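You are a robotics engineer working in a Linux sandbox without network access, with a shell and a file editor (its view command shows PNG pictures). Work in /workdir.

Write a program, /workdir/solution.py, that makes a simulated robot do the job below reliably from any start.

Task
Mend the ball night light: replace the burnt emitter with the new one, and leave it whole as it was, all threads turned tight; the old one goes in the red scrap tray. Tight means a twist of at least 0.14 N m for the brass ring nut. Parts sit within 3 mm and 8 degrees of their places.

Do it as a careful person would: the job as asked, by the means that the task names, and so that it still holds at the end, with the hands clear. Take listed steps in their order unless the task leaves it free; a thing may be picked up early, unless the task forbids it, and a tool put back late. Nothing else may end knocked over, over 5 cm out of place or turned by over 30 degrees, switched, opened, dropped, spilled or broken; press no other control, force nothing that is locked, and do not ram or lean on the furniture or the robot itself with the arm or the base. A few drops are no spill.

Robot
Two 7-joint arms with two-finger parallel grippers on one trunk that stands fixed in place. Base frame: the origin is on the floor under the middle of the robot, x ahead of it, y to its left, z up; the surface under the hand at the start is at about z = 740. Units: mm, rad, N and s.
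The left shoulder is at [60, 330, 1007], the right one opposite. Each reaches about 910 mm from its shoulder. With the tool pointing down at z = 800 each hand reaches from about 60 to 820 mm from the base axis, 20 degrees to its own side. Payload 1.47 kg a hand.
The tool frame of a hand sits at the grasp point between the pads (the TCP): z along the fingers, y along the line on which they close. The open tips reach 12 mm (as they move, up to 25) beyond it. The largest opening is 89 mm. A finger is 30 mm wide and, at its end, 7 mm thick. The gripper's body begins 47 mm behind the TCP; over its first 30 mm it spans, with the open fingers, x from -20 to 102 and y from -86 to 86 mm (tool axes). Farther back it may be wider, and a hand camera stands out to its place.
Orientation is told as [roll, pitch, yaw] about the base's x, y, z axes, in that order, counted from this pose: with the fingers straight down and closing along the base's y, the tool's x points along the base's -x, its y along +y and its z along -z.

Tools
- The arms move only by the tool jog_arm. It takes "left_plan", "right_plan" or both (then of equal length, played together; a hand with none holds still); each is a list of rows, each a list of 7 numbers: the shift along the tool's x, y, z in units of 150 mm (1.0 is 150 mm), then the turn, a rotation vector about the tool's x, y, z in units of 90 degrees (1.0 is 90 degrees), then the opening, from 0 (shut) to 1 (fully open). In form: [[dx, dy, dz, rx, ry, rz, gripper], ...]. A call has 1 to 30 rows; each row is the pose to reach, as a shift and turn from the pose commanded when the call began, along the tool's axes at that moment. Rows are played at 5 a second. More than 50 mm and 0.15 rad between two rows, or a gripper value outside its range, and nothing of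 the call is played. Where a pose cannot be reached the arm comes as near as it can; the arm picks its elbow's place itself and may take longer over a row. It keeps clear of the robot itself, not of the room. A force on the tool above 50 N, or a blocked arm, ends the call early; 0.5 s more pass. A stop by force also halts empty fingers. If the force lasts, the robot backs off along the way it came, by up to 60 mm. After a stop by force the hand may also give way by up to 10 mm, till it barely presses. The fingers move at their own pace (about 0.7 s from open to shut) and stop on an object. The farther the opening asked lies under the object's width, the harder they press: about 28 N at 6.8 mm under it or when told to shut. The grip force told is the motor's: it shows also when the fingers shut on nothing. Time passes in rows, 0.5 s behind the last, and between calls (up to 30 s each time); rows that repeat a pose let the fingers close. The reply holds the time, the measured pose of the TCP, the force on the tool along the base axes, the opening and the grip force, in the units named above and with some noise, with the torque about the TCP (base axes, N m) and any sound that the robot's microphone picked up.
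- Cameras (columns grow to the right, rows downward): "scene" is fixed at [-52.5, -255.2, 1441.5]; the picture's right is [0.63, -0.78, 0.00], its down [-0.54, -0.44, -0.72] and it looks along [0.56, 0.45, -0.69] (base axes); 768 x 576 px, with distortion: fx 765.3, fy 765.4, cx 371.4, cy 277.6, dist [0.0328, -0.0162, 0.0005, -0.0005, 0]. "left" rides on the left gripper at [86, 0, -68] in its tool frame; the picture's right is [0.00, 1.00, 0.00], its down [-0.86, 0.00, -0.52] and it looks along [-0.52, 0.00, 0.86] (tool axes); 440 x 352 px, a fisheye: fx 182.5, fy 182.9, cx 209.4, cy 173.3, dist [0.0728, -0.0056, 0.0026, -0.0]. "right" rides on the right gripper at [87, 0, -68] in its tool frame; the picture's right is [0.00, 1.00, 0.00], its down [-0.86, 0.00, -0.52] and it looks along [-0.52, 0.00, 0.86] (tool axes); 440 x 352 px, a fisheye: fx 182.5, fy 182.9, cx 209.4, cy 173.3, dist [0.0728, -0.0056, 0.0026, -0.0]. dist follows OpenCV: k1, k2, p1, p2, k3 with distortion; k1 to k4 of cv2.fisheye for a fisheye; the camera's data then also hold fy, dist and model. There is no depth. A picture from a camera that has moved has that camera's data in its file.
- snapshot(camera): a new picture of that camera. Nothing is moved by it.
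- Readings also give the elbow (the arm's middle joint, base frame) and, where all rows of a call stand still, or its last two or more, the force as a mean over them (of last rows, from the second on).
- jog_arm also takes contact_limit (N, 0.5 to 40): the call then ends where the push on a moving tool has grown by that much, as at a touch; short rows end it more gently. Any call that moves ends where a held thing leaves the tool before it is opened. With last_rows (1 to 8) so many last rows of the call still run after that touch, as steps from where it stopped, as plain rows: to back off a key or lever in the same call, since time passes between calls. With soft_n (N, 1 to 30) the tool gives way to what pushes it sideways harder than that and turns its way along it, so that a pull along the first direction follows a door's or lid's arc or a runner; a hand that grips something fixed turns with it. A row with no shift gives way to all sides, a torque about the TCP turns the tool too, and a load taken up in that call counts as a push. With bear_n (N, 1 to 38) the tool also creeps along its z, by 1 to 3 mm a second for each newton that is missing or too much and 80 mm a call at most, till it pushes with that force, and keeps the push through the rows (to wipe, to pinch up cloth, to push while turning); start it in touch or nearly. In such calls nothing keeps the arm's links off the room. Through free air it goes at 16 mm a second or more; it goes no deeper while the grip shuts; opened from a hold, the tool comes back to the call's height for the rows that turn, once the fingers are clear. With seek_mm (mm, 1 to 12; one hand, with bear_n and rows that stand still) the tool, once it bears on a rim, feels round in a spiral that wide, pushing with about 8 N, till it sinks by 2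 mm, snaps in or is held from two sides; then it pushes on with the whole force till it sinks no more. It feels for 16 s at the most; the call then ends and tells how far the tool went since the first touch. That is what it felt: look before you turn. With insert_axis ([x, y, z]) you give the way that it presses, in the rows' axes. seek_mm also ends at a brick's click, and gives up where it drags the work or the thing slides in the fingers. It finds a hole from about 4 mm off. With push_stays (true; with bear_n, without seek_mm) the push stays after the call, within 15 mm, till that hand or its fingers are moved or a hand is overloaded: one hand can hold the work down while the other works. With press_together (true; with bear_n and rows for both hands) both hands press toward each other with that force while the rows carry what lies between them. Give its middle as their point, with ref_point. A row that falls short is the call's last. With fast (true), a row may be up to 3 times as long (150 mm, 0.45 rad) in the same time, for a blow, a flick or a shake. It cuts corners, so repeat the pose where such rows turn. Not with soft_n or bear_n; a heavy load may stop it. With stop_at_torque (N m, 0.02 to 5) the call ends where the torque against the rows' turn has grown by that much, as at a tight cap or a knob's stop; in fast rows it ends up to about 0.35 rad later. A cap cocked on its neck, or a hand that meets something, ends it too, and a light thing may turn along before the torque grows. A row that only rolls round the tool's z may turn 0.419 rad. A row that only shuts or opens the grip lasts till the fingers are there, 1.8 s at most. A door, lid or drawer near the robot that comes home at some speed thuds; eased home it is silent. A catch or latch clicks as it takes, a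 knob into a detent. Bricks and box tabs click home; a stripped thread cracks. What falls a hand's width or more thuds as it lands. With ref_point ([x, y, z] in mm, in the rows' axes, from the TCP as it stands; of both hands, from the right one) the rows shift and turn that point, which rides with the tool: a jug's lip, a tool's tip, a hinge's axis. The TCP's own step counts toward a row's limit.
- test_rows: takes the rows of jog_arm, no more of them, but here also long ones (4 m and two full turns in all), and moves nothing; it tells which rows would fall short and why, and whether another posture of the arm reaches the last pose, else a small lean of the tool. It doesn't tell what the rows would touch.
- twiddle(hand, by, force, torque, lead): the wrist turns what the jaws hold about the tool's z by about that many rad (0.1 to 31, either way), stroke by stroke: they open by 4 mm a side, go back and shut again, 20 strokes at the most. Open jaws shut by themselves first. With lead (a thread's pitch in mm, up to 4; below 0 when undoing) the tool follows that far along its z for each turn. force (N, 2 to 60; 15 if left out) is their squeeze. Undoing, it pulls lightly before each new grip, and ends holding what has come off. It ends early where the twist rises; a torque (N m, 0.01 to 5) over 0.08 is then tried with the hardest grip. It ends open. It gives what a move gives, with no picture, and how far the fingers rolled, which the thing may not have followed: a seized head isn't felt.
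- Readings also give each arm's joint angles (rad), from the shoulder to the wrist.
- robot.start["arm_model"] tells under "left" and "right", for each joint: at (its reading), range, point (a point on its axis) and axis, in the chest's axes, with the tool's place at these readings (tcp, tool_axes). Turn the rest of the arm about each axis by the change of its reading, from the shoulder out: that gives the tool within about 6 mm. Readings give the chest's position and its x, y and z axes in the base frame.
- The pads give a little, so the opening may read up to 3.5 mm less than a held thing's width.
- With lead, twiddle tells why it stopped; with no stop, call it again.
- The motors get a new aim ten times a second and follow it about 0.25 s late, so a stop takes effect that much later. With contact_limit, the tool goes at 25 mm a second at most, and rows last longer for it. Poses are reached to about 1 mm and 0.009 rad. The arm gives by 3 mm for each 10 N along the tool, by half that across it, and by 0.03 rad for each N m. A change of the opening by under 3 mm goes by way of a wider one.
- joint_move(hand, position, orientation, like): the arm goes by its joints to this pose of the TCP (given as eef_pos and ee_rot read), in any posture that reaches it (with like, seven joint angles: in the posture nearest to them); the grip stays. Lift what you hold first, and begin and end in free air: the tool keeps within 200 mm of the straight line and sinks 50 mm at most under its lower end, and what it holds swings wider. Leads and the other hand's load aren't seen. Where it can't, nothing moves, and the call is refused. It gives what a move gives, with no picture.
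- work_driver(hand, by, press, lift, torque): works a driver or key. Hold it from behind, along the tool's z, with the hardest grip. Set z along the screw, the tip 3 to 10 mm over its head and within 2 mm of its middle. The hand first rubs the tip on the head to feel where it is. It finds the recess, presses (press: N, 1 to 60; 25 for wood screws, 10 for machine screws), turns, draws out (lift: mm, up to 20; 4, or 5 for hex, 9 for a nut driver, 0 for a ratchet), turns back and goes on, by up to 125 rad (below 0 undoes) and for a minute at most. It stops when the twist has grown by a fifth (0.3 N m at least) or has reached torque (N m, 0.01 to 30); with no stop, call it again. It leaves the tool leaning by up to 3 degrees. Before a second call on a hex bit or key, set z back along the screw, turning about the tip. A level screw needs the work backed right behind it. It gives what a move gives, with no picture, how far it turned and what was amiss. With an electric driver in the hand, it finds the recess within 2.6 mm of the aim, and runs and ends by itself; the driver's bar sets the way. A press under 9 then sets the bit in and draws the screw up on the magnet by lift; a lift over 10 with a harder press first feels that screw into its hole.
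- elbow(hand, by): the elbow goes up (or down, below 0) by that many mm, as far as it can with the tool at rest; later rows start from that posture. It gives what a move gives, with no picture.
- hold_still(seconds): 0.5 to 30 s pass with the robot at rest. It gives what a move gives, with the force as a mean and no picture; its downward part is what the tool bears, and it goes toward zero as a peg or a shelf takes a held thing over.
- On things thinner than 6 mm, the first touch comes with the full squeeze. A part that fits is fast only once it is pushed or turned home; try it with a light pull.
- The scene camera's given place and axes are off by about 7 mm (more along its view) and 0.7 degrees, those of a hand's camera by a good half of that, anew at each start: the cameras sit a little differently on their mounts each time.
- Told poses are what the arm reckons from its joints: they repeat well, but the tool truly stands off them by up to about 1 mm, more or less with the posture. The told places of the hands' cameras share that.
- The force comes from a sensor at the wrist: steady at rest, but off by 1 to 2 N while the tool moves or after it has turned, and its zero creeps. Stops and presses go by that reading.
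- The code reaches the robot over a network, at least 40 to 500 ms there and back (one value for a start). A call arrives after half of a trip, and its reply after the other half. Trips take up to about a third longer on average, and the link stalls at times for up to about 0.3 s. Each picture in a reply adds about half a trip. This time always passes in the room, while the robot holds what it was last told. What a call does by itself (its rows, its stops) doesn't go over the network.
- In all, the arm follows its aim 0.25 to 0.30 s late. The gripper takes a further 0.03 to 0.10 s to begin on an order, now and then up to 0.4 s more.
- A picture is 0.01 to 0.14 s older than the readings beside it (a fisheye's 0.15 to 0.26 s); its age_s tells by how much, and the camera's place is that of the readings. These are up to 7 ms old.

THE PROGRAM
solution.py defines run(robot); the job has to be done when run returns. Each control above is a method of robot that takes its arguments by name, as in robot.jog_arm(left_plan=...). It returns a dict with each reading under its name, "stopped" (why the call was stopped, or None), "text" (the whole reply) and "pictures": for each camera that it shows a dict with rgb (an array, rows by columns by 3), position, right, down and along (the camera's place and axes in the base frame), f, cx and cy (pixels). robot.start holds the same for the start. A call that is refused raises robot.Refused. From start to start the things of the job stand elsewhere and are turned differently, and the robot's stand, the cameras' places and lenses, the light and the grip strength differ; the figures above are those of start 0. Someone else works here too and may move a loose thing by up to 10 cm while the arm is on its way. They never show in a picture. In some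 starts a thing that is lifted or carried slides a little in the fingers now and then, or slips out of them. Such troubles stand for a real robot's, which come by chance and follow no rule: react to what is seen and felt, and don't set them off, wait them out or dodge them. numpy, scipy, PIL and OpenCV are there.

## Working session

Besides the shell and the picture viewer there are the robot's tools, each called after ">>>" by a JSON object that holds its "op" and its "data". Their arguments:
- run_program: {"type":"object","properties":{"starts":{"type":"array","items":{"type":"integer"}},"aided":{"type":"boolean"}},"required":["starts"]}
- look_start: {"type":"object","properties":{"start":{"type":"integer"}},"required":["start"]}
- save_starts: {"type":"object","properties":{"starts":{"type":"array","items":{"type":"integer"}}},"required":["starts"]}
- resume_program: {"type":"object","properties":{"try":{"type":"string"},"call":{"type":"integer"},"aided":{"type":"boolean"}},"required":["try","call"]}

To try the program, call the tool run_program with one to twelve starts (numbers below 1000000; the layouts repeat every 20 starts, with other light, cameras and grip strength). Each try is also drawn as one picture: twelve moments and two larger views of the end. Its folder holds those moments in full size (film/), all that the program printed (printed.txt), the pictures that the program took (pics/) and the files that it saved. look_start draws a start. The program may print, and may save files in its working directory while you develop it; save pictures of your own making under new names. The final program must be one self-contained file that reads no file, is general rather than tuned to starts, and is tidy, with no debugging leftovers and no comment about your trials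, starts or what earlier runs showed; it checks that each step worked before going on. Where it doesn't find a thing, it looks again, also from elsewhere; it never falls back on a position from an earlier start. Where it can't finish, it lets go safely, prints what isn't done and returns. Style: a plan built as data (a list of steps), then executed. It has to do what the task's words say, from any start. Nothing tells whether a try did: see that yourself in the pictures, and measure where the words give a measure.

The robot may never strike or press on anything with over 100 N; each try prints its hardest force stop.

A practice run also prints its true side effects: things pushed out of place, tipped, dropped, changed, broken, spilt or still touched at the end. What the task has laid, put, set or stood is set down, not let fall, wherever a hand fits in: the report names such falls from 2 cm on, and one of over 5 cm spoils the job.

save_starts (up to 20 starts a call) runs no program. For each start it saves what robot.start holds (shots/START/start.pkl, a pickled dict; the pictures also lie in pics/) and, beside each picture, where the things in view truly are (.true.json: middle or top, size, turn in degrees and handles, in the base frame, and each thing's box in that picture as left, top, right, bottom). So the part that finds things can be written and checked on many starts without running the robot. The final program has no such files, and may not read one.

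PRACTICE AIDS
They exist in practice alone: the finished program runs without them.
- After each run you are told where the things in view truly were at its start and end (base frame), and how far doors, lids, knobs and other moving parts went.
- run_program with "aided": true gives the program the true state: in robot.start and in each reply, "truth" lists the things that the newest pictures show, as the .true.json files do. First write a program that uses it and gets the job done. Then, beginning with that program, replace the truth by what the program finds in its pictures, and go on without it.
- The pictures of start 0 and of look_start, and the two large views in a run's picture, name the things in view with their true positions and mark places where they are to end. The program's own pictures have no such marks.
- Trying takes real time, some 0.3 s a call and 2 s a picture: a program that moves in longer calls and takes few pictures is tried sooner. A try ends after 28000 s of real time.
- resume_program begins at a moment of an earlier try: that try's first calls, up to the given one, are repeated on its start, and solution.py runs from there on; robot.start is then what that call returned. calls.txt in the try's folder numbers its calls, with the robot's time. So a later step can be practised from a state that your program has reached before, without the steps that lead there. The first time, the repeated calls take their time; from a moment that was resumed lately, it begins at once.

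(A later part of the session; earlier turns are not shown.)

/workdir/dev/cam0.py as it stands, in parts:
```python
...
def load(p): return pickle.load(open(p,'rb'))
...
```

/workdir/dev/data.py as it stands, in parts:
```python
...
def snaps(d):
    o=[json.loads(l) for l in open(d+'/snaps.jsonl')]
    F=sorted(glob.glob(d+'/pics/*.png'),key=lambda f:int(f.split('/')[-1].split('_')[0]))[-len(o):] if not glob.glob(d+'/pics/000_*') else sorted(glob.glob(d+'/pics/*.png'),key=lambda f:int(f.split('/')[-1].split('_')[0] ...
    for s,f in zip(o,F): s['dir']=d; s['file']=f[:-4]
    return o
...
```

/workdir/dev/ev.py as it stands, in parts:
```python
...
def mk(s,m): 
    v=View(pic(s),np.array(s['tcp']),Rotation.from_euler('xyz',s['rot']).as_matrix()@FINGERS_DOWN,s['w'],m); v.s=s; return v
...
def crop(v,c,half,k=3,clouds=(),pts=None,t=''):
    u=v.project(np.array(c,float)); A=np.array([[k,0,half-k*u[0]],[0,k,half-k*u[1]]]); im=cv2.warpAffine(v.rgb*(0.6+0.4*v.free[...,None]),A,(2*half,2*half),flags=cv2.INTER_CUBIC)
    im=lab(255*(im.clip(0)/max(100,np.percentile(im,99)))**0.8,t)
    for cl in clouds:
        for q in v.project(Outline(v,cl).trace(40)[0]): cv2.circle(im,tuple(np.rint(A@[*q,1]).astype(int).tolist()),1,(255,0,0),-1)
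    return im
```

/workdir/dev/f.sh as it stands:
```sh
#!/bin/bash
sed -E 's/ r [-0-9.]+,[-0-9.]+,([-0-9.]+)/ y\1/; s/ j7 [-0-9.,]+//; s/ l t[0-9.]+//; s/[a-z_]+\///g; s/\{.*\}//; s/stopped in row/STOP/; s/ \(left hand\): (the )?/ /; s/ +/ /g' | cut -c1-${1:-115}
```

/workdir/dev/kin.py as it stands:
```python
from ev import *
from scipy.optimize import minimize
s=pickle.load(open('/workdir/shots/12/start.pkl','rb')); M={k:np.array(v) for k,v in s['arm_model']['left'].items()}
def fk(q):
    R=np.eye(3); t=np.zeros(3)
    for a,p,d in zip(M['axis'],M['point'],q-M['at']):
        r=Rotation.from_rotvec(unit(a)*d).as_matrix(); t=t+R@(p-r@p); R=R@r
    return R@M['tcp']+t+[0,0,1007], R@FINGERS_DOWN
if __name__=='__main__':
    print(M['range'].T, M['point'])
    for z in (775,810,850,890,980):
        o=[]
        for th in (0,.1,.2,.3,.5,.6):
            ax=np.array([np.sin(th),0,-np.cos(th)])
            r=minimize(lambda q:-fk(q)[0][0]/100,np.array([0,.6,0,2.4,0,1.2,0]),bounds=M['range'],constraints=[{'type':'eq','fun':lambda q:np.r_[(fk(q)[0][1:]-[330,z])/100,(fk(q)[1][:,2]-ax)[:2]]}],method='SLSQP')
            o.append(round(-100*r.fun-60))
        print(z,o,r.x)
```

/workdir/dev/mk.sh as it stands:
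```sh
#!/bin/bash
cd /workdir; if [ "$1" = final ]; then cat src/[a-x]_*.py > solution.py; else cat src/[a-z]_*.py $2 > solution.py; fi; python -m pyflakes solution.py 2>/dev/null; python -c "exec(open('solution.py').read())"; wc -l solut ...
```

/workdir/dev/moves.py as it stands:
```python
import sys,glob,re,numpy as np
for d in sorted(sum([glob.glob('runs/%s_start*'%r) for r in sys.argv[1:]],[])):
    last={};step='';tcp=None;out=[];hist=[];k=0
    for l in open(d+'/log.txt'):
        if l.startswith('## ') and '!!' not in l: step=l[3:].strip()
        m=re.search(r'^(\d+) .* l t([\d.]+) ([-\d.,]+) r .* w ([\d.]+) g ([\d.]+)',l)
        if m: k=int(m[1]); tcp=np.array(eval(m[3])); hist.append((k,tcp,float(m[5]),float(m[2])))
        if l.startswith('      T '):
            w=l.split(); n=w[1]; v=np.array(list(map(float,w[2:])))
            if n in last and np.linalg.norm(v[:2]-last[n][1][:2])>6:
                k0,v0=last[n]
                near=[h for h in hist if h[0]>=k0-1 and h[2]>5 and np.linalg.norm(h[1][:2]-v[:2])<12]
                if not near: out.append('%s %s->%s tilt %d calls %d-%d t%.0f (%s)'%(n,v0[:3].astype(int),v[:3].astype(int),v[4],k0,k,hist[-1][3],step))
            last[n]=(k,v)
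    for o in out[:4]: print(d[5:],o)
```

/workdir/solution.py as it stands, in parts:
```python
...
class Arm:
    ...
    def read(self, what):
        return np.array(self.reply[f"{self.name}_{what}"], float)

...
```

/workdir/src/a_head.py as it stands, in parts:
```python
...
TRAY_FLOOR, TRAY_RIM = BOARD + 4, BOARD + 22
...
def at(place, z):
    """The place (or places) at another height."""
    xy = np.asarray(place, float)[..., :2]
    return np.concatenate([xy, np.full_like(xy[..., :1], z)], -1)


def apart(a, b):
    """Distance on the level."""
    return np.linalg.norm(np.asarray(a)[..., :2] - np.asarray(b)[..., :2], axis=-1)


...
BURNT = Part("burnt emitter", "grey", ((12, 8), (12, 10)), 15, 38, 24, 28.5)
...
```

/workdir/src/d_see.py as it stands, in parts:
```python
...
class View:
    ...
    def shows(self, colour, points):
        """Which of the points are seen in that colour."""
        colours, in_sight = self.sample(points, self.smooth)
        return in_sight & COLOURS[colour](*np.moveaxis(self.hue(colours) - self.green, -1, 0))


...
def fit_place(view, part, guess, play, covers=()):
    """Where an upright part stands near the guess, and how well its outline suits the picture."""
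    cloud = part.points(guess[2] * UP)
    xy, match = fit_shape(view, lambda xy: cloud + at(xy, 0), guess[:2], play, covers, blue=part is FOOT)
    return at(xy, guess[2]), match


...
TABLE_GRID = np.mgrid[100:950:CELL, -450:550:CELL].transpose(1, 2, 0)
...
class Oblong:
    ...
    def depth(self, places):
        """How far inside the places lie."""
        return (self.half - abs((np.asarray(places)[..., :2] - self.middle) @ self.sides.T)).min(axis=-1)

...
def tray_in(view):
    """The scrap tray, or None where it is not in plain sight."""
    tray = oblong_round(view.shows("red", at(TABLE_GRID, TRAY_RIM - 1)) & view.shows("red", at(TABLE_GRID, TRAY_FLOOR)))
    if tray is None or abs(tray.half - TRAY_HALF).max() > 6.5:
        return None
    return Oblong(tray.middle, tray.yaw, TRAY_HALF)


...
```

>>> {"op": "resume_program", "data": {"try": "026_start60", "call": 117, "aided": true}}

```text
start 60: the program ran to its end; ended at 418 s after 152 calls; force stops 0; side effects: none; picture: runs/027_start60/film.png
truly, at the start (base frame, mm): night light foot middle [383.0, 83.0, 770.0], turned -41.0 degrees; silver reflector middle [383.0, 83.0, 803.0], turned -41.0 degrees; new emitter middle [337.0, -101.0, 755.0], turned 61.0 degrees; brass ring nut middle [383.0, 83.0, 783.0], turned -41.0 degrees; night light ball middle [383.0, 83.0, 834.0], turned -41.0 degrees; red scrap tray top [481.0, -59.0, 752.0], turned 5.0 degrees; red scrap tray middle [481.0, -59.0, 759.0], turned 5.0 degrees; green project board middle [425.0, 12.0, 748.0], turned -87.0 degrees; night light leaflet middle [716.0, 41.0, 873.0], turned -99.0 degrees
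truly, at the end (base frame, mm): night light foot middle [383.0, 83.0, 770.0], turned -41.0 degrees; frosted lens middle [510.0, 63.0, 754.0], turned -27.0 degrees; silver reflector middle [584.0, 183.0, 757.0], turned -71.0 degrees; new emitter middle [378.0, -177.0, 755.0], turned 73.0 degrees; brass ring nut middle [372.0, -30.0, 756.0], turned 162.0 degrees; night light ball middle [447.0, 148.0, 768.0], turned 106.0 degrees; burnt emitter middle [481.0, -60.0, 759.0], turned 17.0 degrees; red scrap tray top [481.0, -59.0, 752.0], turned 5.0 degrees; green project board middle [425.0, 12.0, 748.0], turned -87.0 degrees; red scrap tray middle [481.0, -59.0, 759.0], turned 5.0 degrees; night light leaflet middle [716.0, 41.0, 873.0], turned -99.0 degrees
new [(1, 0), (1, 0), 'the new emitter is not between the finge']
lens [(2, 0), (3, 0), (29, 180)]
reflector [(2, 0), (2, 0), (110, 98)]
nut [(2, 0), (2, 0), (2, 0), (2, 0)]
ball [(59, 112)]
```

```bash
cd /workdir
dev/mk.sh
```

```text
1280 solution.py
```

>>> {"op": "run_program", "data": {"starts": [69,70,71,73,75,76,77,78,79,92,94,81], "aided": true}}

```text
start 69: the program ran to its end; ended at 470 s after 279 calls; force stops 0; side effects: none; picture: runs/028_start69/film.png
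truly, at the start (base frame, mm): night light foot middle [375.0, 98.0, 770.0], turned -100.0 degrees; silver reflector middle [375.0, 98.0, 803.0], turned -100.0 degrees; new emitter middle [502.0, 88.0, 755.0], turned 22.0 degrees; brass ring nut middle [375.0, 98.0, 783.0], turned -100.0 degrees; night light ball middle [375.0, 98.0, 834.0], turned -100.0 degrees; red scrap tray top [373.0, -114.0, 752.0], turned -35.0 degrees; red scrap tray middle [373.0, -114.0, 759.0], turned -35.0 degrees; night light leaflet middle [687.0, 103.0, 873.0], turned -92.0 degrees; green project board middle [428.0, 101.0, 748.0], turned -92.0 degrees
truly, at the end (base frame, mm): night light foot middle [373.0, 101.0, 770.0], turned -123.0 degrees; silver reflector middle [373.0, 101.0, 803.0], turned -121.0 degrees; brass ring nut middle [373.0, 101.0, 783.0], turned 100.0 degrees; night light ball middle [373.0, 101.0, 834.0], turned -100.0 degrees; burnt emitter middle [373.0, -113.0, 759.0], turned -85.0 degrees; red scrap tray top [373.0, -113.0, 752.0], turned -35.0 degrees; green project board middle [428.0, 101.0, 748.0], turned -92.0 degrees; red scrap tray middle [373.0, -113.0, 759.0], turned -35.0 degrees; night light leaflet middle [687.0, 103.0, 873.0], turned -92.0 degrees
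The night light is mended.

start 70: the program ran to its end; ended at 502 s after 275 calls; force stops 0; side effects: none; picture: runs/028_start70/film.png
truly, at the start (base frame, mm): night light foot middle [436.0, 116.0, 770.0], turned -149.0 degrees; silver reflector middle [436.0, 116.0, 803.0], turned -149.0 degrees; new emitter middle [322.0, -148.0, 747.0], turned -23.0 degrees; brass ring nut middle [436.0, 116.0, 783.0], turned -149.0 degrees; night light ball middle [436.0, 116.0, 834.0], turned -149.0 degrees; red scrap tray top [422.0, -137.0, 752.0], turned 24.0 degrees; red scrap tray middle [422.0, -137.0, 759.0], turned 24.0 degrees; green project board middle [466.0, 88.0, 748.0], turned -90.0 degrees; night light leaflet middle [764.0, -35.0, 873.0], turned -86.0 degrees
truly, at the end (base frame, mm): night light foot middle [435.0, 117.0, 770.0], turned -149.0 degrees; silver reflector middle [435.0, 116.0, 803.0], turned -149.0 degrees; brass ring nut middle [435.0, 117.0, 783.0], turned 75.0 degrees; night light ball middle [435.0, 116.0, 834.0], turned -149.0 degrees; burnt emitter middle [423.0, -137.0, 759.0], turned -79.0 degrees; red scrap tray top [422.0, -137.0, 752.0], turned 24.0 degrees; green project board middle [467.0, 88.0, 748.0], turned -90.0 degrees; red scrap tray middle [422.0, -137.0, 759.0], turned 24.0 degrees; night light leaflet middle [764.0, -35.0, 873.0], turned -86.0 degrees
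The night light is mended.

start 71: the program ran to its end; ended at 472 s after 263 calls; force stops 0; side effects: none; picture: runs/028_start71/film.png
truly, at the start (base frame, mm): night light foot middle [455.0, 65.0, 770.0], turned -102.0 degrees; silver reflector middle [455.0, 65.0, 803.0], turned -102.0 degrees; new emitter middle [336.0, 48.0, 755.0], turned -126.0 degrees; brass ring nut middle [455.0, 65.0, 783.0], turned -102.0 degrees; night light ball middle [455.0, 65.0, 834.0], turned -102.0 degrees; red scrap tray top [462.0, -82.0, 752.0], turned -90.0 degrees; green project board middle [412.0, 108.0, 748.0], turned -90.0 degrees; night light leaflet middle [681.0, 126.0, 873.0], turned -93.0 degrees; red scrap tray middle [462.0, -82.0, 759.0], turned -90.0 degrees
truly, at the end (base frame, mm): night light foot middle [453.0, 66.0, 770.0], turned -104.0 degrees; silver reflector middle [454.0, 66.0, 803.0], turned -103.0 degrees; brass ring nut middle [453.0, 66.0, 783.0], turned 120.0 degrees; night light ball middle [454.0, 66.0, 834.0], turned -102.0 degrees; burnt emitter middle [463.0, -81.0, 759.0], turned -143.0 degrees; red scrap tray top [462.0, -82.0, 752.0], turned -90.0 degrees; green project board middle [412.0, 108.0, 748.0], turned -90.0 degrees; red scrap tray middle [462.0, -82.0, 759.0], turned -90.0 degrees; night light leaflet middle [681.0, 126.0, 873.0], turned -93.0 degrees
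The night light is mended.

start 73: the program ran to its end; ended at 607 s after 277 calls; force stops 0; side effects: none; picture: runs/028_start73/film.png
truly, at the start (base frame, mm): night light foot middle [442.0, 135.0, 770.0], turned -72.0 degrees; silver reflector middle [442.0, 135.0, 803.0], turned -72.0 degrees; new emitter middle [298.0, 65.0, 747.0], turned 176.0 degrees; brass ring nut middle [442.0, 135.0, 783.0], turned -72.0 degrees; night light ball middle [442.0, 135.0, 834.0], turned -72.0 degrees; red scrap tray top [408.0, -99.0, 752.0], turned -179.0 degrees; red scrap tray middle [408.0, -99.0, 759.0], turned -179.0 degrees; green project board middle [473.0, 124.0, 748.0], turned -90.0 degrees; night light leaflet middle [743.0, 87.0, 873.0], turned -100.0 degrees
truly, at the end (base frame, mm): night light foot middle [442.0, 137.0, 770.0], turned -72.0 degrees; silver reflector middle [442.0, 137.0, 803.0], turned -71.0 degrees; brass ring nut middle [442.0, 137.0, 783.0], turned 149.0 degrees; night light ball middle [442.0, 137.0, 834.0], turned -71.0 degrees; burnt emitter middle [408.0, -100.0, 759.0], turned -27.0 degrees; red scrap tray top [408.0, -99.0, 752.0], turned -179.0 degrees; green project board middle [473.0, 124.0, 748.0], turned -90.0 degrees; red scrap tray middle [408.0, -99.0, 759.0], turned -179.0 degrees; night light leaflet middle [743.0, 87.0, 873.0], turned -100.0 degrees
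The night light is mended.

start 75: the program ran to its end; ended at 456 s after 264 calls; force stops 0; side effects: none; picture: runs/028_start75/film.png
truly, at the start (base frame, mm): night light foot middle [366.0, 93.0, 770.0], turned -74.0 degrees; silver reflector middle [366.0, 93.0, 803.0], turned -74.0 degrees; new emitter middle [460.0, 97.0, 755.0], turned 131.0 degrees; brass ring nut middle [366.0, 93.0, 783.0], turned -74.0 degrees; night light ball middle [366.0, 93.0, 834.0], turned -74.0 degrees; red scrap tray top [360.0, -162.0, 752.0], turned -82.0 degrees; red scrap tray middle [360.0, -162.0, 759.0], turned -82.0 degrees; green project board middle [413.0, 62.0, 748.0], turned -94.0 degrees; night light leaflet middle [718.0, 166.0, 873.0], turned -100.0 degrees
truly, at the end (base frame, mm): night light foot middle [365.0, 94.0, 770.0], turned -75.0 degrees; silver reflector middle [365.0, 94.0, 803.0], turned -73.0 degrees; brass ring nut middle [365.0, 94.0, 783.0], turned 150.0 degrees; night light ball middle [365.0, 94.0, 834.0], turned -74.0 degrees; burnt emitter middle [361.0, -162.0, 759.0], turned -101.0 degrees; red scrap tray top [360.0, -162.0, 752.0], turned -82.0 degrees; green project board middle [414.0, 62.0, 748.0], turned -94.0 degrees; red scrap tray middle [360.0, -162.0, 759.0], turned -82.0 degrees; night light leaflet middle [718.0, 166.0, 873.0], turned -100.0 degrees
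The night light is mended.

start 76: the program ran to its end; ended at 548 s after 263 calls; force stops 0; side effects: none; picture: runs/028_start76/film.png
truly, at the start (base frame, mm): night light foot middle [533.0, 97.0, 770.0], turned -57.0 degrees; silver reflector middle [533.0, 97.0, 803.0], turned -57.0 degrees; new emitter middle [619.0, 4.0, 755.0], turned -93.0 degrees; brass ring nut middle [533.0, 97.0, 783.0], turned -57.0 degrees; night light ball middle [533.0, 97.0, 834.0], turned -57.0 degrees; red scrap tray top [559.0, -110.0, 752.0], turned -32.0 degrees; red scrap tray middle [559.0, -110.0, 759.0], turned -32.0 degrees; green project board middle [570.0, 90.0, 748.0], turned -85.0 degrees
truly, at the end (base frame, mm): night light foot middle [532.0, 98.0, 770.0], turned -56.0 degrees; silver reflector middle [532.0, 99.0, 803.0], turned -56.0 degrees; brass ring nut middle [532.0, 98.0, 783.0], turned -172.0 degrees; night light ball middle [532.0, 99.0, 834.0], turned -57.0 degrees; burnt emitter middle [559.0, -109.0, 759.0], turned -49.0 degrees; red scrap tray top [559.0, -110.0, 752.0], turned -32.0 degrees; green project board middle [570.0, 90.0, 748.0], turned -85.0 degrees; red scrap tray middle [559.0, -110.0, 759.0], turned -32.0 degrees; night light leaflet middle [893.0, 15.0, 873.0], turned -104.0 degrees
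The night light is mended.

start 77: the program ran to its end; ended at 477 s after 260 calls; force stops 0; side effects: none; picture: runs/028_start77/film.png
truly, at the start (base frame, mm): night light foot middle [459.0, 121.0, 770.0], turned -147.0 degrees; silver reflector middle [459.0, 121.0, 803.0], turned -147.0 degrees; new emitter middle [417.0, 18.0, 755.0], turned -160.0 degrees; brass ring nut middle [459.0, 121.0, 783.0], turned -147.0 degrees; night light ball middle [459.0, 121.0, 834.0], turned -147.0 degrees; red scrap tray top [306.0, -75.0, 752.0], turned -170.0 degrees; red scrap tray middle [306.0, -75.0, 759.0], turned -170.0 degrees; green project board middle [429.0, 79.0, 748.0], turned -94.0 degrees; night light leaflet middle [738.0, 119.0, 873.0], turned -92.0 degrees
truly, at the end (base frame, mm): night light foot middle [458.0, 121.0, 770.0], turned -147.0 degrees; silver reflector middle [459.0, 121.0, 803.0], turned -148.0 degrees; brass ring nut middle [458.0, 121.0, 783.0], turned 78.0 degrees; night light ball middle [459.0, 121.0, 834.0], turned -147.0 degrees; burnt emitter middle [307.0, -75.0, 759.0], turned -93.0 degrees; red scrap tray top [307.0, -75.0, 752.0], turned -170.0 degrees; green project board middle [429.0, 78.0, 748.0], turned -94.0 degrees; night light leaflet middle [738.0, 119.0, 873.0], turned -92.0 degrees; red scrap tray middle [307.0, -75.0, 759.0], turned -170.0 degrees
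The night light is mended.

start 78: the program ran to its end; ended at 468 s after 293 calls; force stops 0; side effects: none; picture: runs/028_start78/film.png
truly, at the start (base frame, mm): night light foot middle [449.0, 61.0, 770.0], turned -77.0 degrees; silver reflector middle [449.0, 61.0, 803.0], turned -77.0 degrees; new emitter middle [554.0, 30.0, 755.0], turned 138.0 degrees; brass ring nut middle [449.0, 61.0, 783.0], turned -77.0 degrees; night light ball middle [449.0, 61.0, 834.0], turned -77.0 degrees; red scrap tray top [504.0, -81.0, 752.0], turned -107.0 degrees; red scrap tray middle [504.0, -81.0, 759.0], turned -107.0 degrees; green project board middle [464.0, 66.0, 748.0], turned -85.0 degrees; night light leaflet middle [773.0, 163.0, 873.0], turned -103.0 degrees
truly, at the end (base frame, mm): night light foot middle [447.0, 63.0, 770.0], turned -78.0 degrees; silver reflector middle [447.0, 63.0, 803.0], turned -77.0 degrees; brass ring nut middle [447.0, 63.0, 783.0], turned 145.0 degrees; night light ball middle [447.0, 63.0, 834.0], turned -78.0 degrees; burnt emitter middle [504.0, -81.0, 759.0], turned -138.0 degrees; red scrap tray top [504.0, -81.0, 752.0], turned -107.0 degrees; green project board middle [464.0, 66.0, 748.0], turned -85.0 degrees; red scrap tray middle [504.0, -81.0, 759.0], turned -107.0 degrees; night light leaflet middle [773.0, 163.0, 873.0], turned -103.0 degrees
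Could not plug in the new emitter: the new emitter is not between the fingers
The night light is mended.

start 79: the program ran to its end; ended at 438 s after 264 calls; force stops 0; side effects: none; picture: runs/028_start79/film.png
truly, at the start (base frame, mm): night light foot middle [428.0, 118.0, 770.0], turned -69.0 degrees; silver reflector middle [428.0, 118.0, 803.0], turned -69.0 degrees; new emitter middle [360.0, -102.0, 755.0], turned -48.0 degrees; brass ring nut middle [428.0, 118.0, 783.0], turned -69.0 degrees; night light ball middle [428.0, 118.0, 834.0], turned -69.0 degrees; red scrap tray top [481.0, -84.0, 752.0], turned -113.0 degrees; red scrap tray middle [481.0, -84.0, 759.0], turned -113.0 degrees; green project board middle [457.0, 75.0, 748.0], turned -98.0 degrees; night light leaflet middle [750.0, -73.0, 873.0], turned -88.0 degrees
truly, at the end (base frame, mm): night light foot middle [426.0, 119.0, 770.0], turned -70.0 degrees; silver reflector middle [427.0, 120.0, 803.0], turned -68.0 degrees; brass ring nut middle [426.0, 119.0, 783.0], turned 152.0 degrees; night light ball middle [427.0, 120.0, 834.0], turned -68.0 degrees; burnt emitter middle [482.0, -85.0, 759.0], turned -138.0 degrees; red scrap tray top [481.0, -84.0, 752.0], turned -113.0 degrees; green project board middle [457.0, 75.0, 748.0], turned -98.0 degrees; red scrap tray middle [481.0, -84.0, 759.0], turned -113.0 degrees; night light leaflet middle [750.0, -73.0, 873.0], turned -88.0 degrees
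The night light is mended.

start 92: the program ran to its end; ended at 798 s after 416 calls; force stops 0; side effects: none; picture: runs/028_start92/film.png
truly, at the start (base frame, mm): night light foot middle [708.0, 33.0, 770.0], turned -128.0 degrees; silver reflector middle [708.0, 33.0, 803.0], turned -128.0 degrees; new emitter middle [582.0, -75.0, 751.0], turned 117.0 degrees; brass ring nut middle [708.0, 33.0, 783.0], turned -128.0 degrees; night light ball middle [708.0, 33.0, 834.0], turned -128.0 degrees; red scrap tray top [700.0, -170.0, 752.0], turned 89.0 degrees; red scrap tray middle [700.0, -170.0, 759.0], turned 89.0 degrees; green project board middle [718.0, 39.0, 748.0], turned -92.0 degrees
truly, at the end (base frame, mm): night light foot middle [692.0, 40.0, 770.0], turned -127.0 degrees; silver reflector middle [692.0, 40.0, 803.0], turned -127.0 degrees; brass ring nut middle [692.0, 40.0, 783.0], turned 99.0 degrees; night light ball middle [692.0, 40.0, 834.0], turned -137.0 degrees; burnt emitter middle [697.0, -172.0, 759.0], turned -176.0 degrees; red scrap tray top [700.0, -170.0, 752.0], turned 89.0 degrees; green project board middle [718.0, 39.0, 748.0], turned -92.0 degrees; red scrap tray middle [700.0, -170.0, 759.0], turned 89.0 degrees; night light leaflet middle [1029.0, 123.0, 873.0], turned -74.0 degrees
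Could not snap on the ball: the ball has slid in the fingers
Could not snap on the ball: the ball has not snapped on
The night light is mended.

start 94: the program ran to its end; ended at 509 s after 276 calls; force stops 0; side effects: none; picture: runs/028_start94/film.png
truly, at the start (base frame, mm): night light foot middle [371.0, 16.0, 770.0], turned -112.0 degrees; silver reflector middle [371.0, 16.0, 803.0], turned -112.0 degrees; new emitter middle [243.0, -191.0, 747.0], turned 16.0 degrees; brass ring nut middle [371.0, 16.0, 783.0], turned -112.0 degrees; night light ball middle [371.0, 16.0, 834.0], turned -112.0 degrees; red scrap tray top [521.0, -29.0, 752.0], turned -46.0 degrees; green project board middle [412.0, 8.0, 748.0], turned -90.0 degrees; red scrap tray middle [521.0, -29.0, 759.0], turned -46.0 degrees; night light leaflet middle [723.0, -46.0, 873.0], turned -87.0 degrees
truly, at the end (base frame, mm): night light foot middle [371.0, 17.0, 770.0], turned -113.0 degrees; silver reflector middle [371.0, 17.0, 803.0], turned -111.0 degrees; brass ring nut middle [371.0, 17.0, 783.0], turned 109.0 degrees; night light ball middle [371.0, 17.0, 834.0], turned -112.0 degrees; burnt emitter middle [522.0, -28.0, 759.0], turned -104.0 degrees; red scrap tray top [521.0, -29.0, 752.0], turned -46.0 degrees; green project board middle [412.0, 8.0, 748.0], turned -90.0 degrees; red scrap tray middle [521.0, -29.0, 759.0], turned -46.0 degrees; night light leaflet middle [723.0, -46.0, 873.0], turned -87.0 degrees
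The night light is mended.

start 81: the program ran to its end; ended at 459 s after 260 calls; force stops 0; side effects: none; picture: runs/028_start81/film.png
truly, at the start (base frame, mm): night light foot middle [350.0, 53.0, 770.0], turned -104.0 degrees; silver reflector middle [350.0, 53.0, 803.0], turned -104.0 degrees; new emitter middle [352.0, -175.0, 755.0], turned 156.0 degrees; brass ring nut middle [350.0, 53.0, 783.0], turned -104.0 degrees; night light ball middle [350.0, 53.0, 834.0], turned -104.0 degrees; red scrap tray top [507.0, -18.0, 752.0], turned 89.0 degrees; red scrap tray middle [507.0, -18.0, 759.0], turned 89.0 degrees; green project board middle [404.0, 12.0, 748.0], turned -84.0 degrees; night light leaflet middle [719.0, -3.0, 873.0], turned -99.0 degrees
truly, at the end (base frame, mm): night light foot middle [350.0, 53.0, 770.0], turned -105.0 degrees; silver reflector middle [349.0, 54.0, 803.0], turned -105.0 degrees; brass ring nut middle [350.0, 53.0, 783.0], turned 122.0 degrees; night light ball middle [349.0, 54.0, 834.0], turned -105.0 degrees; burnt emitter middle [507.0, -18.0, 759.0], turned -133.0 degrees; red scrap tray top [507.0, -18.0, 752.0], turned 89.0 degrees; green project board middle [405.0, 12.0, 748.0], turned -84.0 degrees; red scrap tray middle [507.0, -18.0, 759.0], turned 89.0 degrees; night light leaflet middle [719.0, -3.0, 873.0], turned -99.0 degrees
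The night light is mended.
```

```bash
cd /workdir && cat > dev/end.sh <<'E'
#!/bin/bash
for d in runs/$1_*; do echo "${d#runs/} $(for n in foot new lens refl nut ball; do grep "T $n" $d/log.txt | tail -1 | awk '{printf "%s,%s,%s/%s ",$3,$4,$8,$7}'; done) | $(grep 'pull_tight/turn' $d/log.txt | grep -oE "Tz [-0-9.]+" | tr '\n' ' ' | sed 's/Tz 0*//g')"; done
E
chmod +x dev/end.sh; dev/end.sh 028; python dev/moves.py 028; awk '/## screw the/,/## snap on/' runs/028_start69/log.txt | tail -n +8| grep -v "regrip_nut  " | dev/f.sh 110
```

```text
028_start69 373,101,748/0 373,101,786/0 373,100,796/0 373,101,784/0 373,101,775/0 373,101,814/0  | .16 .17 .18 .16 .13 .13 .13 .17 .04 .05 .17 .31 
028_start70 435,117,748/0 435,117,786/0 435,116,796/0 435,116,784/0 435,117,775/0 435,116,814/0  | .14 .18 .21 .23 .26 
028_start71 453,66,748/0 453,66,786/0 454,66,795/0 454,66,784/0 453,66,775/0 454,66,814/0  | .14 .17 .09 .18 .2 .24 
028_start73 442,137,748/0 442,137,786/0 442,135,795/0 442,137,784/0 442,137,775/0 442,137,814/0  | .12 .14 .17 .19 .22 
028_start75 365,94,748/0 365,94,786/0 366,93,796/0 365,94,784/0 365,94,775/0 365,94,814/0  | .14 .07 .15 .2 .22 
028_start76 532,98,748/0 532,98,786/0 533,97,796/0 532,99,784/0 532,98,775/0 532,99,814/0  | .13 .14 .2 .22 
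028_start77 458,121,748/0 458,121,786/0 459,121,795/0 459,121,784/0 458,121,775/0 459,121,814/0  | .17 .17 .23 
028_start78 447,63,748/0 447,63,786/0 448,63,796/0 447,63,784/0 447,63,775/0 447,63,814/0  | .14 .16 .2 .21 
028_start79 426,119,748/0 426,119,786/0 426,119,796/0 427,120,784/0 426,119,775/0 427,120,814/0  | .13 .16 .2 .21 .24 
028_start81 350,53,748/0 350,53,786/0 350,54,795/0 349,54,784/0 350,53,775/0 349,54,814/0  | .13 .16 .18 .22 
028_start92 692,40,748/0 692,40,786/0 692,40,796/0 692,40,784/0 692,40,775/0 692,40,814/0  | .13 .17 .18 .23 
028_start94 371,17,748/0 371,17,786/0 371,17,796/0 371,17,784/0 371,17,775/0 371,17,814/0  | .13 .15 .19 .21 .08 .16 .23 
028_start92 ball [730 175 768]->[803 126 768] tilt 133 calls 44-97 t204 (take off the reflector)
028_start92 burnt [ 766 -135  830]->[ 697 -172  759] tilt 0 calls 129-136 t273 (put the burnt emitter in the scrap tray)
185 travel 408.6,-9.5,855 y0.531 F 0.1,0,0.1 Tz 0.01 w 72.0 g 0.1 
186 descend 407.5,-9.7,773.2 y0.531 F 0.3,-0.6,-0.3 Tz 0.0 w 72.0 g 0.0 
187 grip 407.5,-9.9,773.5 y0.53 F -0.5,0.4,2.5 Tz -0.04 w 51.5 g 27.6 
188 comes_free 407.9,-9.8,783 y0.53 F -0.2,-0.2,-1.5 Tz -0.02 w 51.5 g 27.8 
189 travel 407.6,-9.8,872.8 y0.53 F -0.3,-0.2,-1.5 Tz -0.01 w 51.5 g 27.3 
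190 travel 372,101.6,872.8 y0.672 F 0,0,-1.8 Tz -0.01 w 51.5 g 27.9 
191 snap find_lamp
 T nut 373 101 856 122 0 847
 # fit_place foot [371.9 101.7 748. ] -> [371.9 101.4 748. ] 1.00
 # fit_place ring [372.3 101.8 847.6] -> [371.3 101.5 847.6] 0.33
192 travel 372.2,101.3,872.8 y0.67 F 0,0.1,-1.5 Tz -0.01 w 51.5 g 27.2 
193 descend 371,101.7,812.6 y0.67 F 0.1,-0.2,-0.5 Tz 0.0 w 51.5 g 27.4 
194 touch_down 371.9,100.8,805 y0.67 F 1.2,-1.2,-2.9 Tz 0.03 w 51.5 g 27.3 ['STOP 6 force on the tool changed 
195 touch_down 371.9,100.8,805 y0.67 F 0,-0.1,0.2 Tz 0.01 w 51.5 g 27.6 ['STOP 2 force on the tool changed by 
 # touch_down [371.6 101.2 800.2] -> 4.80
196 press 371.9,100.9,805 y0.67 F 1.7,-2.7,-0.7 Tz 0.01 w 51.5 g 27.3 
197 press 371.9,100.8,805 y0.67 F 0.6,-1,0 Tz 0.0 w 51.5 g 27.5 
198 release 371.9,101.2,803.9 y0.67 F 0,-0.2,-0.2 Tz -0.01 w 62.1 g 0.0 
202 grip 371.8,101.5,804.4 y-1.517 F -0.1,-0.3,0.4 Tz -0.02 w 52.0 g 27.4 
203 turn_nut 372.2,101,803.9 y2.717 F 2,-1.5,-0.4 Tz 0.02 w 52.0 g 27.5 
204 turn_nut 371.4,100.7,803.4 y0.667 F -0.8,-3.9,0.7 Tz 0.03 w 52.0 g 28.1 
208 grip 371.8,101.5,803.6 y-1.516 F -1.1,0.3,3.3 Tz 0.0 w 52.0 g 27.6 
209 turn_nut 372.1,100.9,803.2 y2.712 F 1.6,-1.6,2.2 Tz 0.02 w 52.0 g 27.2 
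210 turn_nut 371.4,100.9,802.5 y0.663 F -1.9,-2.3,3.3 Tz 0.05 w 52.0 g 27.4 
214 grip 371.7,101.4,801.9 y-1.517 F -0.8,-0.7,-0.5 Tz -0.01 w 51.2 g 27.2 
215 turn_nut 372.2,101,801.2 y2.714 F 1.6,-2.2,-0.1 Tz 0.03 w 51.2 g 27.2 
216 turn_nut 371.6,100.8,801 y0.663 F -2.8,-2.5,1.1 Tz 0.06 w 51.2 g 27.2 
220 grip 371.5,101.7,801 y-1.519 F -0.5,-0.2,-0.1 Tz 0.01 w 50.4 g 19.1 
221 turn_nut 371.8,100.9,800.7 y2.716 F 1.2,-2.3,0.5 Tz 0.01 w 50.4 g 19.8 
222 turn_nut 371.1,100.9,800 y0.663 F -2,-3,-0.4 Tz 0.04 w 50.4 g 19.6 
226 grip 371.4,101.7,800.1 y-1.515 F -0.1,-0.1,-0.5 Tz 0.0 w 51.2 g 21.7 
227 turn_nut 371.8,101.6,799.9 y-2.34 F -0.1,0.2,0.4 Tz 0.01 w 51.2 g 21.9 
228 turn_nut 371.9,101.1,799.8 y3.117 F 0.3,0.4,0.1 Tz 0.01 w 51.2 g 22.5 
232 grip 371.1,101.3,799.8 y-1.513 F -2.3,-0.8,0.3 Tz 0.04 w 50.4 g 19.8 
233 turn_nut 371.2,101.3,799.7 y-2.031 F -0.3,-0.6,0.3 Tz -0.14 w 50.4 g 19.5 ['STOP 9 torque grew by the amou
237 grip 371.6,102.1,799.7 y-2.031 F -1.7,1.8,0.9 Tz -0.02 w 50.4 g 19.7 
238 turn_nut 371.7,102,799.7 y-2.077 F -2.1,1.7,0.7 Tz 0.16 w 50.4 g 19.7 
239 turn_nut 371.8,102,799.6 y-2.143 F -1.4,2.1,0.9 Tz 0.17 w 50.4 g 19.2 
240 turn_nut 371.9,102,799.6 y-2.198 F -0.8,2.2,0 Tz 0.18 w 50.4 g 19.3 
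241 turn_nut 372,101.9,799.6 y-2.264 F 0.1,-0.2,0.2 Tz 0.16 w 50.4 g 18.6 
242 turn_nut 371.7,101.9,799.7 y-2.319 F -1,-0.7,0.2 Tz 0.13 w 50.4 g 19.7 
243 turn_nut 371.4,101.8,799.6 y-2.384 F -3.5,0.4,0.5 Tz 0.13 w 49.9 g 19.3 
244 turn_nut 371.9,101.9,799.6 y-2.438 F -1.1,2.7,0.1 Tz 0.13 w 49.9 g 19.7 
245 turn_nut 372.1,101.8,799.6 y-2.503 F 0.3,-0.9,0.7 Tz 0.17 w 49.9 g 19.7 
246 turn_nut 371.4,101.7,799.8 y-2.566 F 0.1,0.4,-1.9 Tz 0.04 w 50.4 g 19.5 
247 turn_nut 372.3,101.2,799.3 y-2.625 F 1.7,-2,-1.6 Tz 0.05 w 50.4 g 19.2 
251 grip 371,101.5,800.1 y-1.517 F -3.4,0.9,1.7 Tz 0.0 w 50.9 g 22.2 
252 turn_nut 371.5,101.4,800.1 y-1.576 F -0.5,1.7,0.1 Tz -0.2 w 50.4 g 20.9 ['STOP 3 torque grew by the amount
256 grip 371.4,100.9,800.4 y-1.571 F 0,-0.4,-0.2 Tz 0.0 w 49.9 g 19.7 
257 turn_nut 371.4,100.8,800.4 y-1.62 F 0.2,-0.7,0.3 Tz 0.17 w 49.9 g 18.8 
258 turn_nut 371.2,100.8,800.3 y-1.677 F -0.8,-1.3,-0.1 Tz 0.31 w 50.4 g 19.8 
259 screw_on 371.2,100.8,800.3 y-1.686 F -0.1,-0.2,-0.2 Tz 0.0 w 70.1 g 0.1 
## snap on the ball
```

```bash
cd /workdir; dev/mk.sh final; awk 'length>120{print FILENAME": "FNR": "length}' src/[a-x]_*.py; python - <<'E'
import ast,re,collections
s=open('/workdir/solution.py').read(); t=ast.parse(s)
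names=[n.name for n in ast.walk(t) if isinstance(n,(ast.FunctionDef,ast.ClassDef))]+[x.id for n in t.body if isinstance(n,ast.Assign) for x in ast.walk(n) if isinstance(x,ast.Name) and isinstance(x.ctx,ast.Store)]
print([n for n in names if len(re.findall(r'\b'+n+r'\b',s))<2])
for n in ast.walk(t):
    if isinstance(n,ast.FunctionDef):
        st={x.id for x in ast.walk(n) if isinstance(x,ast.Name) and isinstance(x.ctx,ast.Store)}|{a.arg for a in n.args.args}; ld={x.id for x in ast.walk(n) if isinstance(x,ast.Name) and isinstance(x.ctx,ast.Load)}
        if st-ld-{'_','self'}: print(n.name,st-ld)
E
grep -n -i "truth\|open(\|pickle\|debug\|start [0-9]" solution.py; grep -n -B3 -A3 "^# ------" solution.py | cut -c1-90
```

```text
1187 solution.py
src/f_job.py: 283: 121
[]
82-BALL = Part("ball", "grey", SPHERE, 39.5, 65.5, 40, 33)
83-
84-
85:# ---------------------------------------------------------------------------- moving
86-
87-FINGERS_DOWN = np.diag([-1.0, 1.0, -1.0])
88-WIDE_OPEN = 89.0
--
272-        self.change_posture(position, turn * level, joints)
273-
274-
275:# ---------------------------------------------------------------------------- seeing
276-
277-# Tests on log R/G and log B/G, counted from the board's green; that cancels light and
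278-COLOURS = {
--
576-    return np.sum(dips ** 2 * np.exp(4j * angles)) / (np.sum(dips ** 2) + 0.02)
577-
578-
579:# ---------------------------------------------------------------------------- knowing
580-
581-class Bench:
582-    """Where things are. A part whose whereabouts are in doubt is listed both as fitte
--
650-        return at(TABLE_GRID[usable][cost[usable].argmin()], BOARD)
651-
652-
653:# ---------------------------------------------------------------------------- working
654-
655-WIND = 1.3                  # how far the wrist is wound as a rule; it leaves room for
656-WINDS = np.arange(0.4, 5.5, 0.1)
```

```bash
cd /workdir && cat > /tmp/q.py <<'E'
import pickle,numpy as np,json,glob
np.set_printoptions(precision=0,suppress=True,linewidth=200)
for n in range(20):
    T={}
    for f in glob.glob(f'shots/{n}/pics/*.true.json'):
        for t in json.load(open(f))['things']:
            if 'centre' in t: T[t['name'].split()[-1]]=(np.array(t['centre']),np.radians(t['yaw']))
    b,a=T['board']; a+=np.pi/2; R=np.array([[np.cos(a),np.sin(a)],[-np.sin(a),np.cos(a)]])
    rel=lambda k:(R@(T[k][0]-b)[:2]).round().astype(int)
    d=lambda k,s:int(np.hypot(T[k][0][0]-60,T[k][0][1]-s*330))
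    print(n,b[:2].astype(int),'foot',rel('foot'),d('foot',1),d('foot',-1),'tray',rel('tray'),d('tray',1),d('tray',-1),'em',rel('emitter'),d('emitter',1),d('emitter',-1),int(T['emitter'][0][2]))
E
python /tmp/q.py; cd dev; python kin.py | tail -5 | cut -c1-60
```

```text
0 [425  12] foot [-38  73] 406 524 tray [ 52 -74] 573 500 em [ -94 -108] 512 359 755
1 [404  12] foot [-49  46] 401 480 tray [ 99 -41] 566 545 em [ -71 -181] 583 330 755
2 [457 146] foot [-16  64] 403 664 tray [ 35 -54] 490 599 em [ -18 -176] 512 475 755
3 [445 137] foot [-53 -26] 400 550 tray [  26 -175] 557 512 em [ 72 -83] 535 602 755
4 [444  79] foot [-18  38] 422 577 tray [ -89 -220] 559 352 em [ 92 -33] 554 608 755
5 [379  62] foot [28 38] 417 552 tray [ 39 -95] 509 462 em [ -59 -207] 538 316 755
6 [420  96] foot [ 35 -30] 474 555 tray [ -54 -207] 521 365 em [-71 -11] 374 510 755
7 [391  53] foot [ 5 41] 416 543 tray [ -31 -197] 539 331 em [-96 -99] 422 372 755
8 [447  79] foot [ 56 -50] 535 567 tray [ -39 -213] 575 393 em [-162 -124] 430 365 747
9 [428 101] foot [-53  -5] 391 531 tray [ -47 -217] 543 380 em [ 74 -10] 503 608 755
10 [466  88] foot [-30  29] 432 584 tray [ -44 -225] 590 410 em [-144 -236] 545 319 747
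11 [412 108] foot [ 43 -43] 475 558 tray [  50 -190] 575 472 em [-76 -60] 394 468 755
12 [718  39] foot [-10  -7] 713 742 tray [ -11 -211] 812 659 em [-132 -119] 660 580 751
13 [473 123] foot [-31  12] 428 601 tray [ -65 -222] 552 417 em [-175  -59] 356 460 747
14 [412   8] foot [-41   8] 441 465 tray [109 -37] 584 550 em [-169 -199] 552 229 747
15 [413  62] foot [-49  28] 387 522 tray [ -37 -227] 576 343 em [44 38] 462 585 755
16 [570  91] foot [-36   9] 527 637 tray [ -28 -199] 665 545 em [ 41 -91] 647 651 755
17 [429  78] foot [27 45] 450 602 tray [-112 -161] 473 354 em [ -8 -61] 474 498 755
18 [464  66] foot [-15  -4] 472 551 tray [  27 -150] 605 509 em [ 87 -44] 577 611 755
19 [457  75] foot [-35  39] 424 579 tray [  46 -154] 590 487 em [ -71 -189] 525 376 755
775 [115, 749, 773, 54, -408, -403] [ 0.02 -2.02 -0.01 -0.05
810 [574, 748, 22, -584, 834, 850] [ 0.    1.45 -0.    0.4  
850 [719, 745, 769, 792, 834, 851] [ 0.    1.39 -0.    0.4  
890 [712, 738, 763, 788, 831, 850] [ 0.    1.33 -0.    0.4  
980 [687, 714, 741, 768, 816, 837] [ 0.    1.19 -0.    0.4  
```

```bash
cd /workdir && cat dev/data.py | head -30; cat > /tmp/q.py <<'E'
import sys; sys.path.insert(0,'/workdir/dev')
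from ev import *
ims=[]
for d in sorted(glob.glob('/workdir/runs/02[468]_*')):
    S=[s for s in snaps(d) if 'scrap/find_tray' in s['tag']]
    if not S: continue
    s=S[-1]; v=mk(s,np.array(s['mount'])); t=s['T']['burnt']; tr=tray_in(v)
    p,m=fit_place(v,BURNT,at(tr.middle,TRAY_FLOOR),10)
    floor=at(TABLE_GRID[tr.depth(TABLE_GRID)>8],TRAY_FLOOR+9)
    print(d[-11:],'%.2f %.1f tilt %d'%(m,apart(p,t[:2]),t[4]),'grey',v.shows('grey',floor).sum()*4,'nonred',(~v.shows('red',floor)).sum()*4,end=' | ' if len(ims)%2==0 else '\n')
    ims.append(crop(v,t[:3],60,2))
ims+= [ims[0]*0]*(-len(ims)%9)
cv2.imwrite('/tmp/a.png',np.vstack([np.hstack(ims[i:i+9]) for i in range(0,len(ims),9)])[...,::-1])
E
python /tmp/q.py
```

```text
import json,cv2,numpy as np,glob
def snaps(d):
    o=[json.loads(l) for l in open(d+'/snaps.jsonl')]
    F=sorted(glob.glob(d+'/pics/*.png'),key=lambda f:int(f.split('/')[-1].split('_')[0]))[-len(o):] if not glob.glob(d+'/pics/000_*') else sorted(glob.glob(d+'/pics/*.png'),key=lambda f:int(f.split('/')[-1].split('_')[0]))[3:]
    for s,f in zip(o,F): s['dir']=d; s['file']=f[:-4]
    return o
def pic(s):
    b=s['file']; p=json.load(open(b+'.json')); p['rgb']=cv2.imread(b+'.png')[:,:,::-1].copy(); return p
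def mont(ims,cols,path='/tmp/a.png'):
    h=max(i.shape[0] for i in ims); w=max(i.shape[1] for i in ims)
    ims=[np.pad(i,((0,h-i.shape[0]),(0,w-i.shape[1]),(0,0))) for i in ims]
    while len(ims)%cols: ims.append(ims[0]*0)
    cv2.imwrite(path,np.vstack([np.hstack(ims[i:i+cols]) for i in range(0,len(ims),cols)])[:,:,::-1])
def lab(im,t):
    im=np.ascontiguousarray(np.clip(im,0,255).astype(np.uint8)); cv2.putText(im,t,(3,14),0,0.45,(255,255,0),1); return im
024_start32 1.00 2.2 tilt 0 grey 152 nonred 472 | 024_start35 1.00 0.6 tilt 0 grey 448 nonred 516
024_start37 0.98 0.4 tilt 0 grey 500 nonred 500 | 024_start38 1.00 1.0 tilt 0 grey 476 nonred 516
024_start40 0.90 0.7 tilt 0 grey 104 nonred 456 | 024_start48 1.00 1.4 tilt 0 grey 192 nonred 448
024_start50 1.00 0.8 tilt 0 grey 484 nonred 516 | 024_start52 1.00 0.4 tilt 0 grey 296 nonred 492
024_start53 1.00 1.4 tilt 0 grey 68 nonred 404 | 024_start56 1.00 0.9 tilt 0 grey 408 nonred 504
024_start59 1.00 0.5 tilt 0 grey 468 nonred 532 | 026_start39 0.85 0.2 tilt 0 grey 396 nonred 540
026_start41 1.00 0.4 tilt 0 grey 88 nonred 476 | 026_start42 1.00 0.5 tilt 0 grey 448 nonred 528
026_start47 1.00 0.9 tilt 0 grey 100 nonred 392 | 026_start60 0.80 0.4 tilt 0 grey 148 nonred 492
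026_start63 0.92 0.6 tilt 0 grey 352 nonred 516 | 026_start64 1.00 0.2 tilt 0 grey 424 nonred 476
026_start65 1.00 0.4 tilt 0 grey 476 nonred 528 | 026_start66 0.95 1.0 tilt 0 grey 332 nonred 528
026_start68 1.00 0.3 tilt 0 grey 416 nonred 504 | 026_start72 1.00 0.0 tilt 0 grey 216 nonred 460
026_start74 1.00 0.7 tilt 0 grey 88 nonred 468 | 028_start69 1.00 2.3 tilt 0 grey 472 nonred 496
028_start70 0.55 1.7 tilt 0 grey 544 nonred 564 | 028_start71 1.00 0.5 tilt 0 grey 360 nonred 524
028_start73 1.00 0.1 tilt 0 grey 156 nonred 436 | 028_start75 0.97 0.7 tilt 0 grey 388 nonred 508
028_start76 0.57 1.2 tilt 0 grey 560 nonred 572 | 028_start77 0.90 0.9 tilt 0 grey 364 nonred 472
028_start78 1.00 0.7 tilt 0 grey 468 nonred 524 | 028_start79 1.00 0.4 tilt 0 grey 396 nonred 504
028_start81 1.00 0.8 tilt 0 grey 88 nonred 488 | 028_start92 1.00 0.9 tilt 0 grey 292 nonred 480
028_start94 1.00 0.6 tilt 0 grey 92 nonred 504 | 
```

```bash
cd /workdir/dev && cat > /tmp/q.py <<'E'
import sys; sys.path.insert(0,'/workdir/dev')
from kin import *
print(M['range'].T)
for z in (780,850,890,980):
    o=[]; q=np.array([0,1.4,0,.4,0,1.2,0])
    for th in np.arange(0,1.25,.1):
        ax=np.array([np.sin(th),0,-np.cos(th)])
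        f=lambda u:fk(np.array([0,u[0],0,u[1],0,u[2],0]))
        r=least_squares(lambda u:[(f([u[0],.45,u[1]])[0][2]-z)/100,(f([u[0],.45,u[1]])[1][:,2]-ax)[0]],[1.4,1.2-th]).x
        o.append(round(f([r[0],.45,r[1]])[0][0]-60))
    print(z,o)
print([round(700+220*t) for t in np.arange(0,1.25,.1)])
E
python /tmp/q.py; awk '/## put the burnt/,/## plug in/' ../runs/028_start92/log.txt | tail -n +9 | sed -E 's/[a-z_]+\///g; s/ l t[0-9.]+//; s/\{.*\}//; s/ +/ /g' | cut -c1-150
```

```text
[[-3.05 -2.02 -3.05 -0.05 -3.05 -1.66 -3.05]
 [ 3.05  2.06  3.05  3.16  3.05  3.11  3.05]]
780 [725, 749, 773, 794, 814, 832, 848, 860, 869, 875, 878, 877, 872]
850 [719, 744, 769, 792, 814, 834, 851, 866, 878, 886, 892, 893, 891]
890 [712, 738, 763, 787, 810, 831, 850, 866, 879, 889, 896, 899, 899]
980 [687, 714, 741, 767, 792, 816, 837, 856, 873, 886, 896, 903, 906]
[700, 722, 744, 766, 788, 810, 832, 854, 876, 898, 920, 942, 964]
127 comes_free 692.6,39.4,824.8 r 0.002,-0.002,0.878 F 0,-0.2,-0.1 Tz 0.0 w 24.0 g 22.3 j7 0.5,1.0,-0.1,1.0,0.1,1.2,-1.9 ['heard: pop']
128 travel 692.5,39,846.7 r 0.002,-0.002,0.878 F 0.1,-0.3,-0.2 Tz 0.0 w 24.0 g 21.9 j7 0.5,1.0,-0.1,0.9,0.1,1.2,-1.9 
129 travel 756.7,-128.9,847.2 r -0.578,-0.197,0.698 F 0.1,-0.1,-0.3 Tz 0.0 w 24.0 g 22.1 j7 0.6,1.1,-0.0,0.9,0.0,0.5,-1.9 
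130 snap look_at
 T lens 746 260 754 -108 0 748
 T ball 805 124 768 -119 142 738
 T burnt 766 -135 830 -138 34 816
 # tray_in -> [ 700. -170.] 90 [45. 35.]
 # roomiest_pose burnt [ 700. -170. 752.] -> [ 696.7 -167.5 782.9] 0.04 [-0.3 -0.4]
131 travel 689.2,-161.9,846.5 r -0.347,-0.382,0.101 F -0.2,-0.1,-0.5 Tz 0.0 w 24.0 g 22.3 j7 0.6,1.0,0.0,1.1,-0.1,0.6,-2.4 
132 descend 689.2,-161.7,796.3 r -0.347,-0.382,0.101 F 0,-0.1,0 Tz 0.01 w 24.0 g 21.9 j7 0.6,1.1,0.1,1.1,-0.1,0.5,-2.4 
133 touch_down 688.9,-161.5,784.4 r -0.347,-0.382,0.101 F -0.2,0.1,0.3 Tz 0.0 w 24.0 g 22.1 j7 0.6,1.1,0.1,1.1,-0.1,0.5,-2.4 ['stopped in row 10 (left
 # touch_down [ 689.5 -161.6 784.1] -> 0.29
134 release 688.8,-161.9,785.2 r -0.349,-0.382,0.101 F -0.2,-0.6,1.5 Tz 0.0 w 29.1 g 0.0 j7 0.6,1.1,0.1,1.1,-0.1,0.5,-2.4 
135 travel 689.3,-160.9,824.5 r -0.346,-0.381,0.101 F -0.2,0.1,-0.1 Tz -0.01 w 29.6 g 0.2 j7 0.6,1.0,0.1,1.1,-0.1,0.5,-2.4 
136 travel 756.9,-127.9,848.1 r -0.578,-0.194,0.693 F -0.1,-0.1,0.1 Tz 0.01 w 88.8 g 0.1 j7 0.6,1.1,-0.0,0.9,0.1,0.5,-2.0 
137 snap look_at
 T burnt 697 -172 759 -176 0 752
 # tray_in -> [ 700. -170.] 90 [45. 35.]
## plug in the new emitter
```

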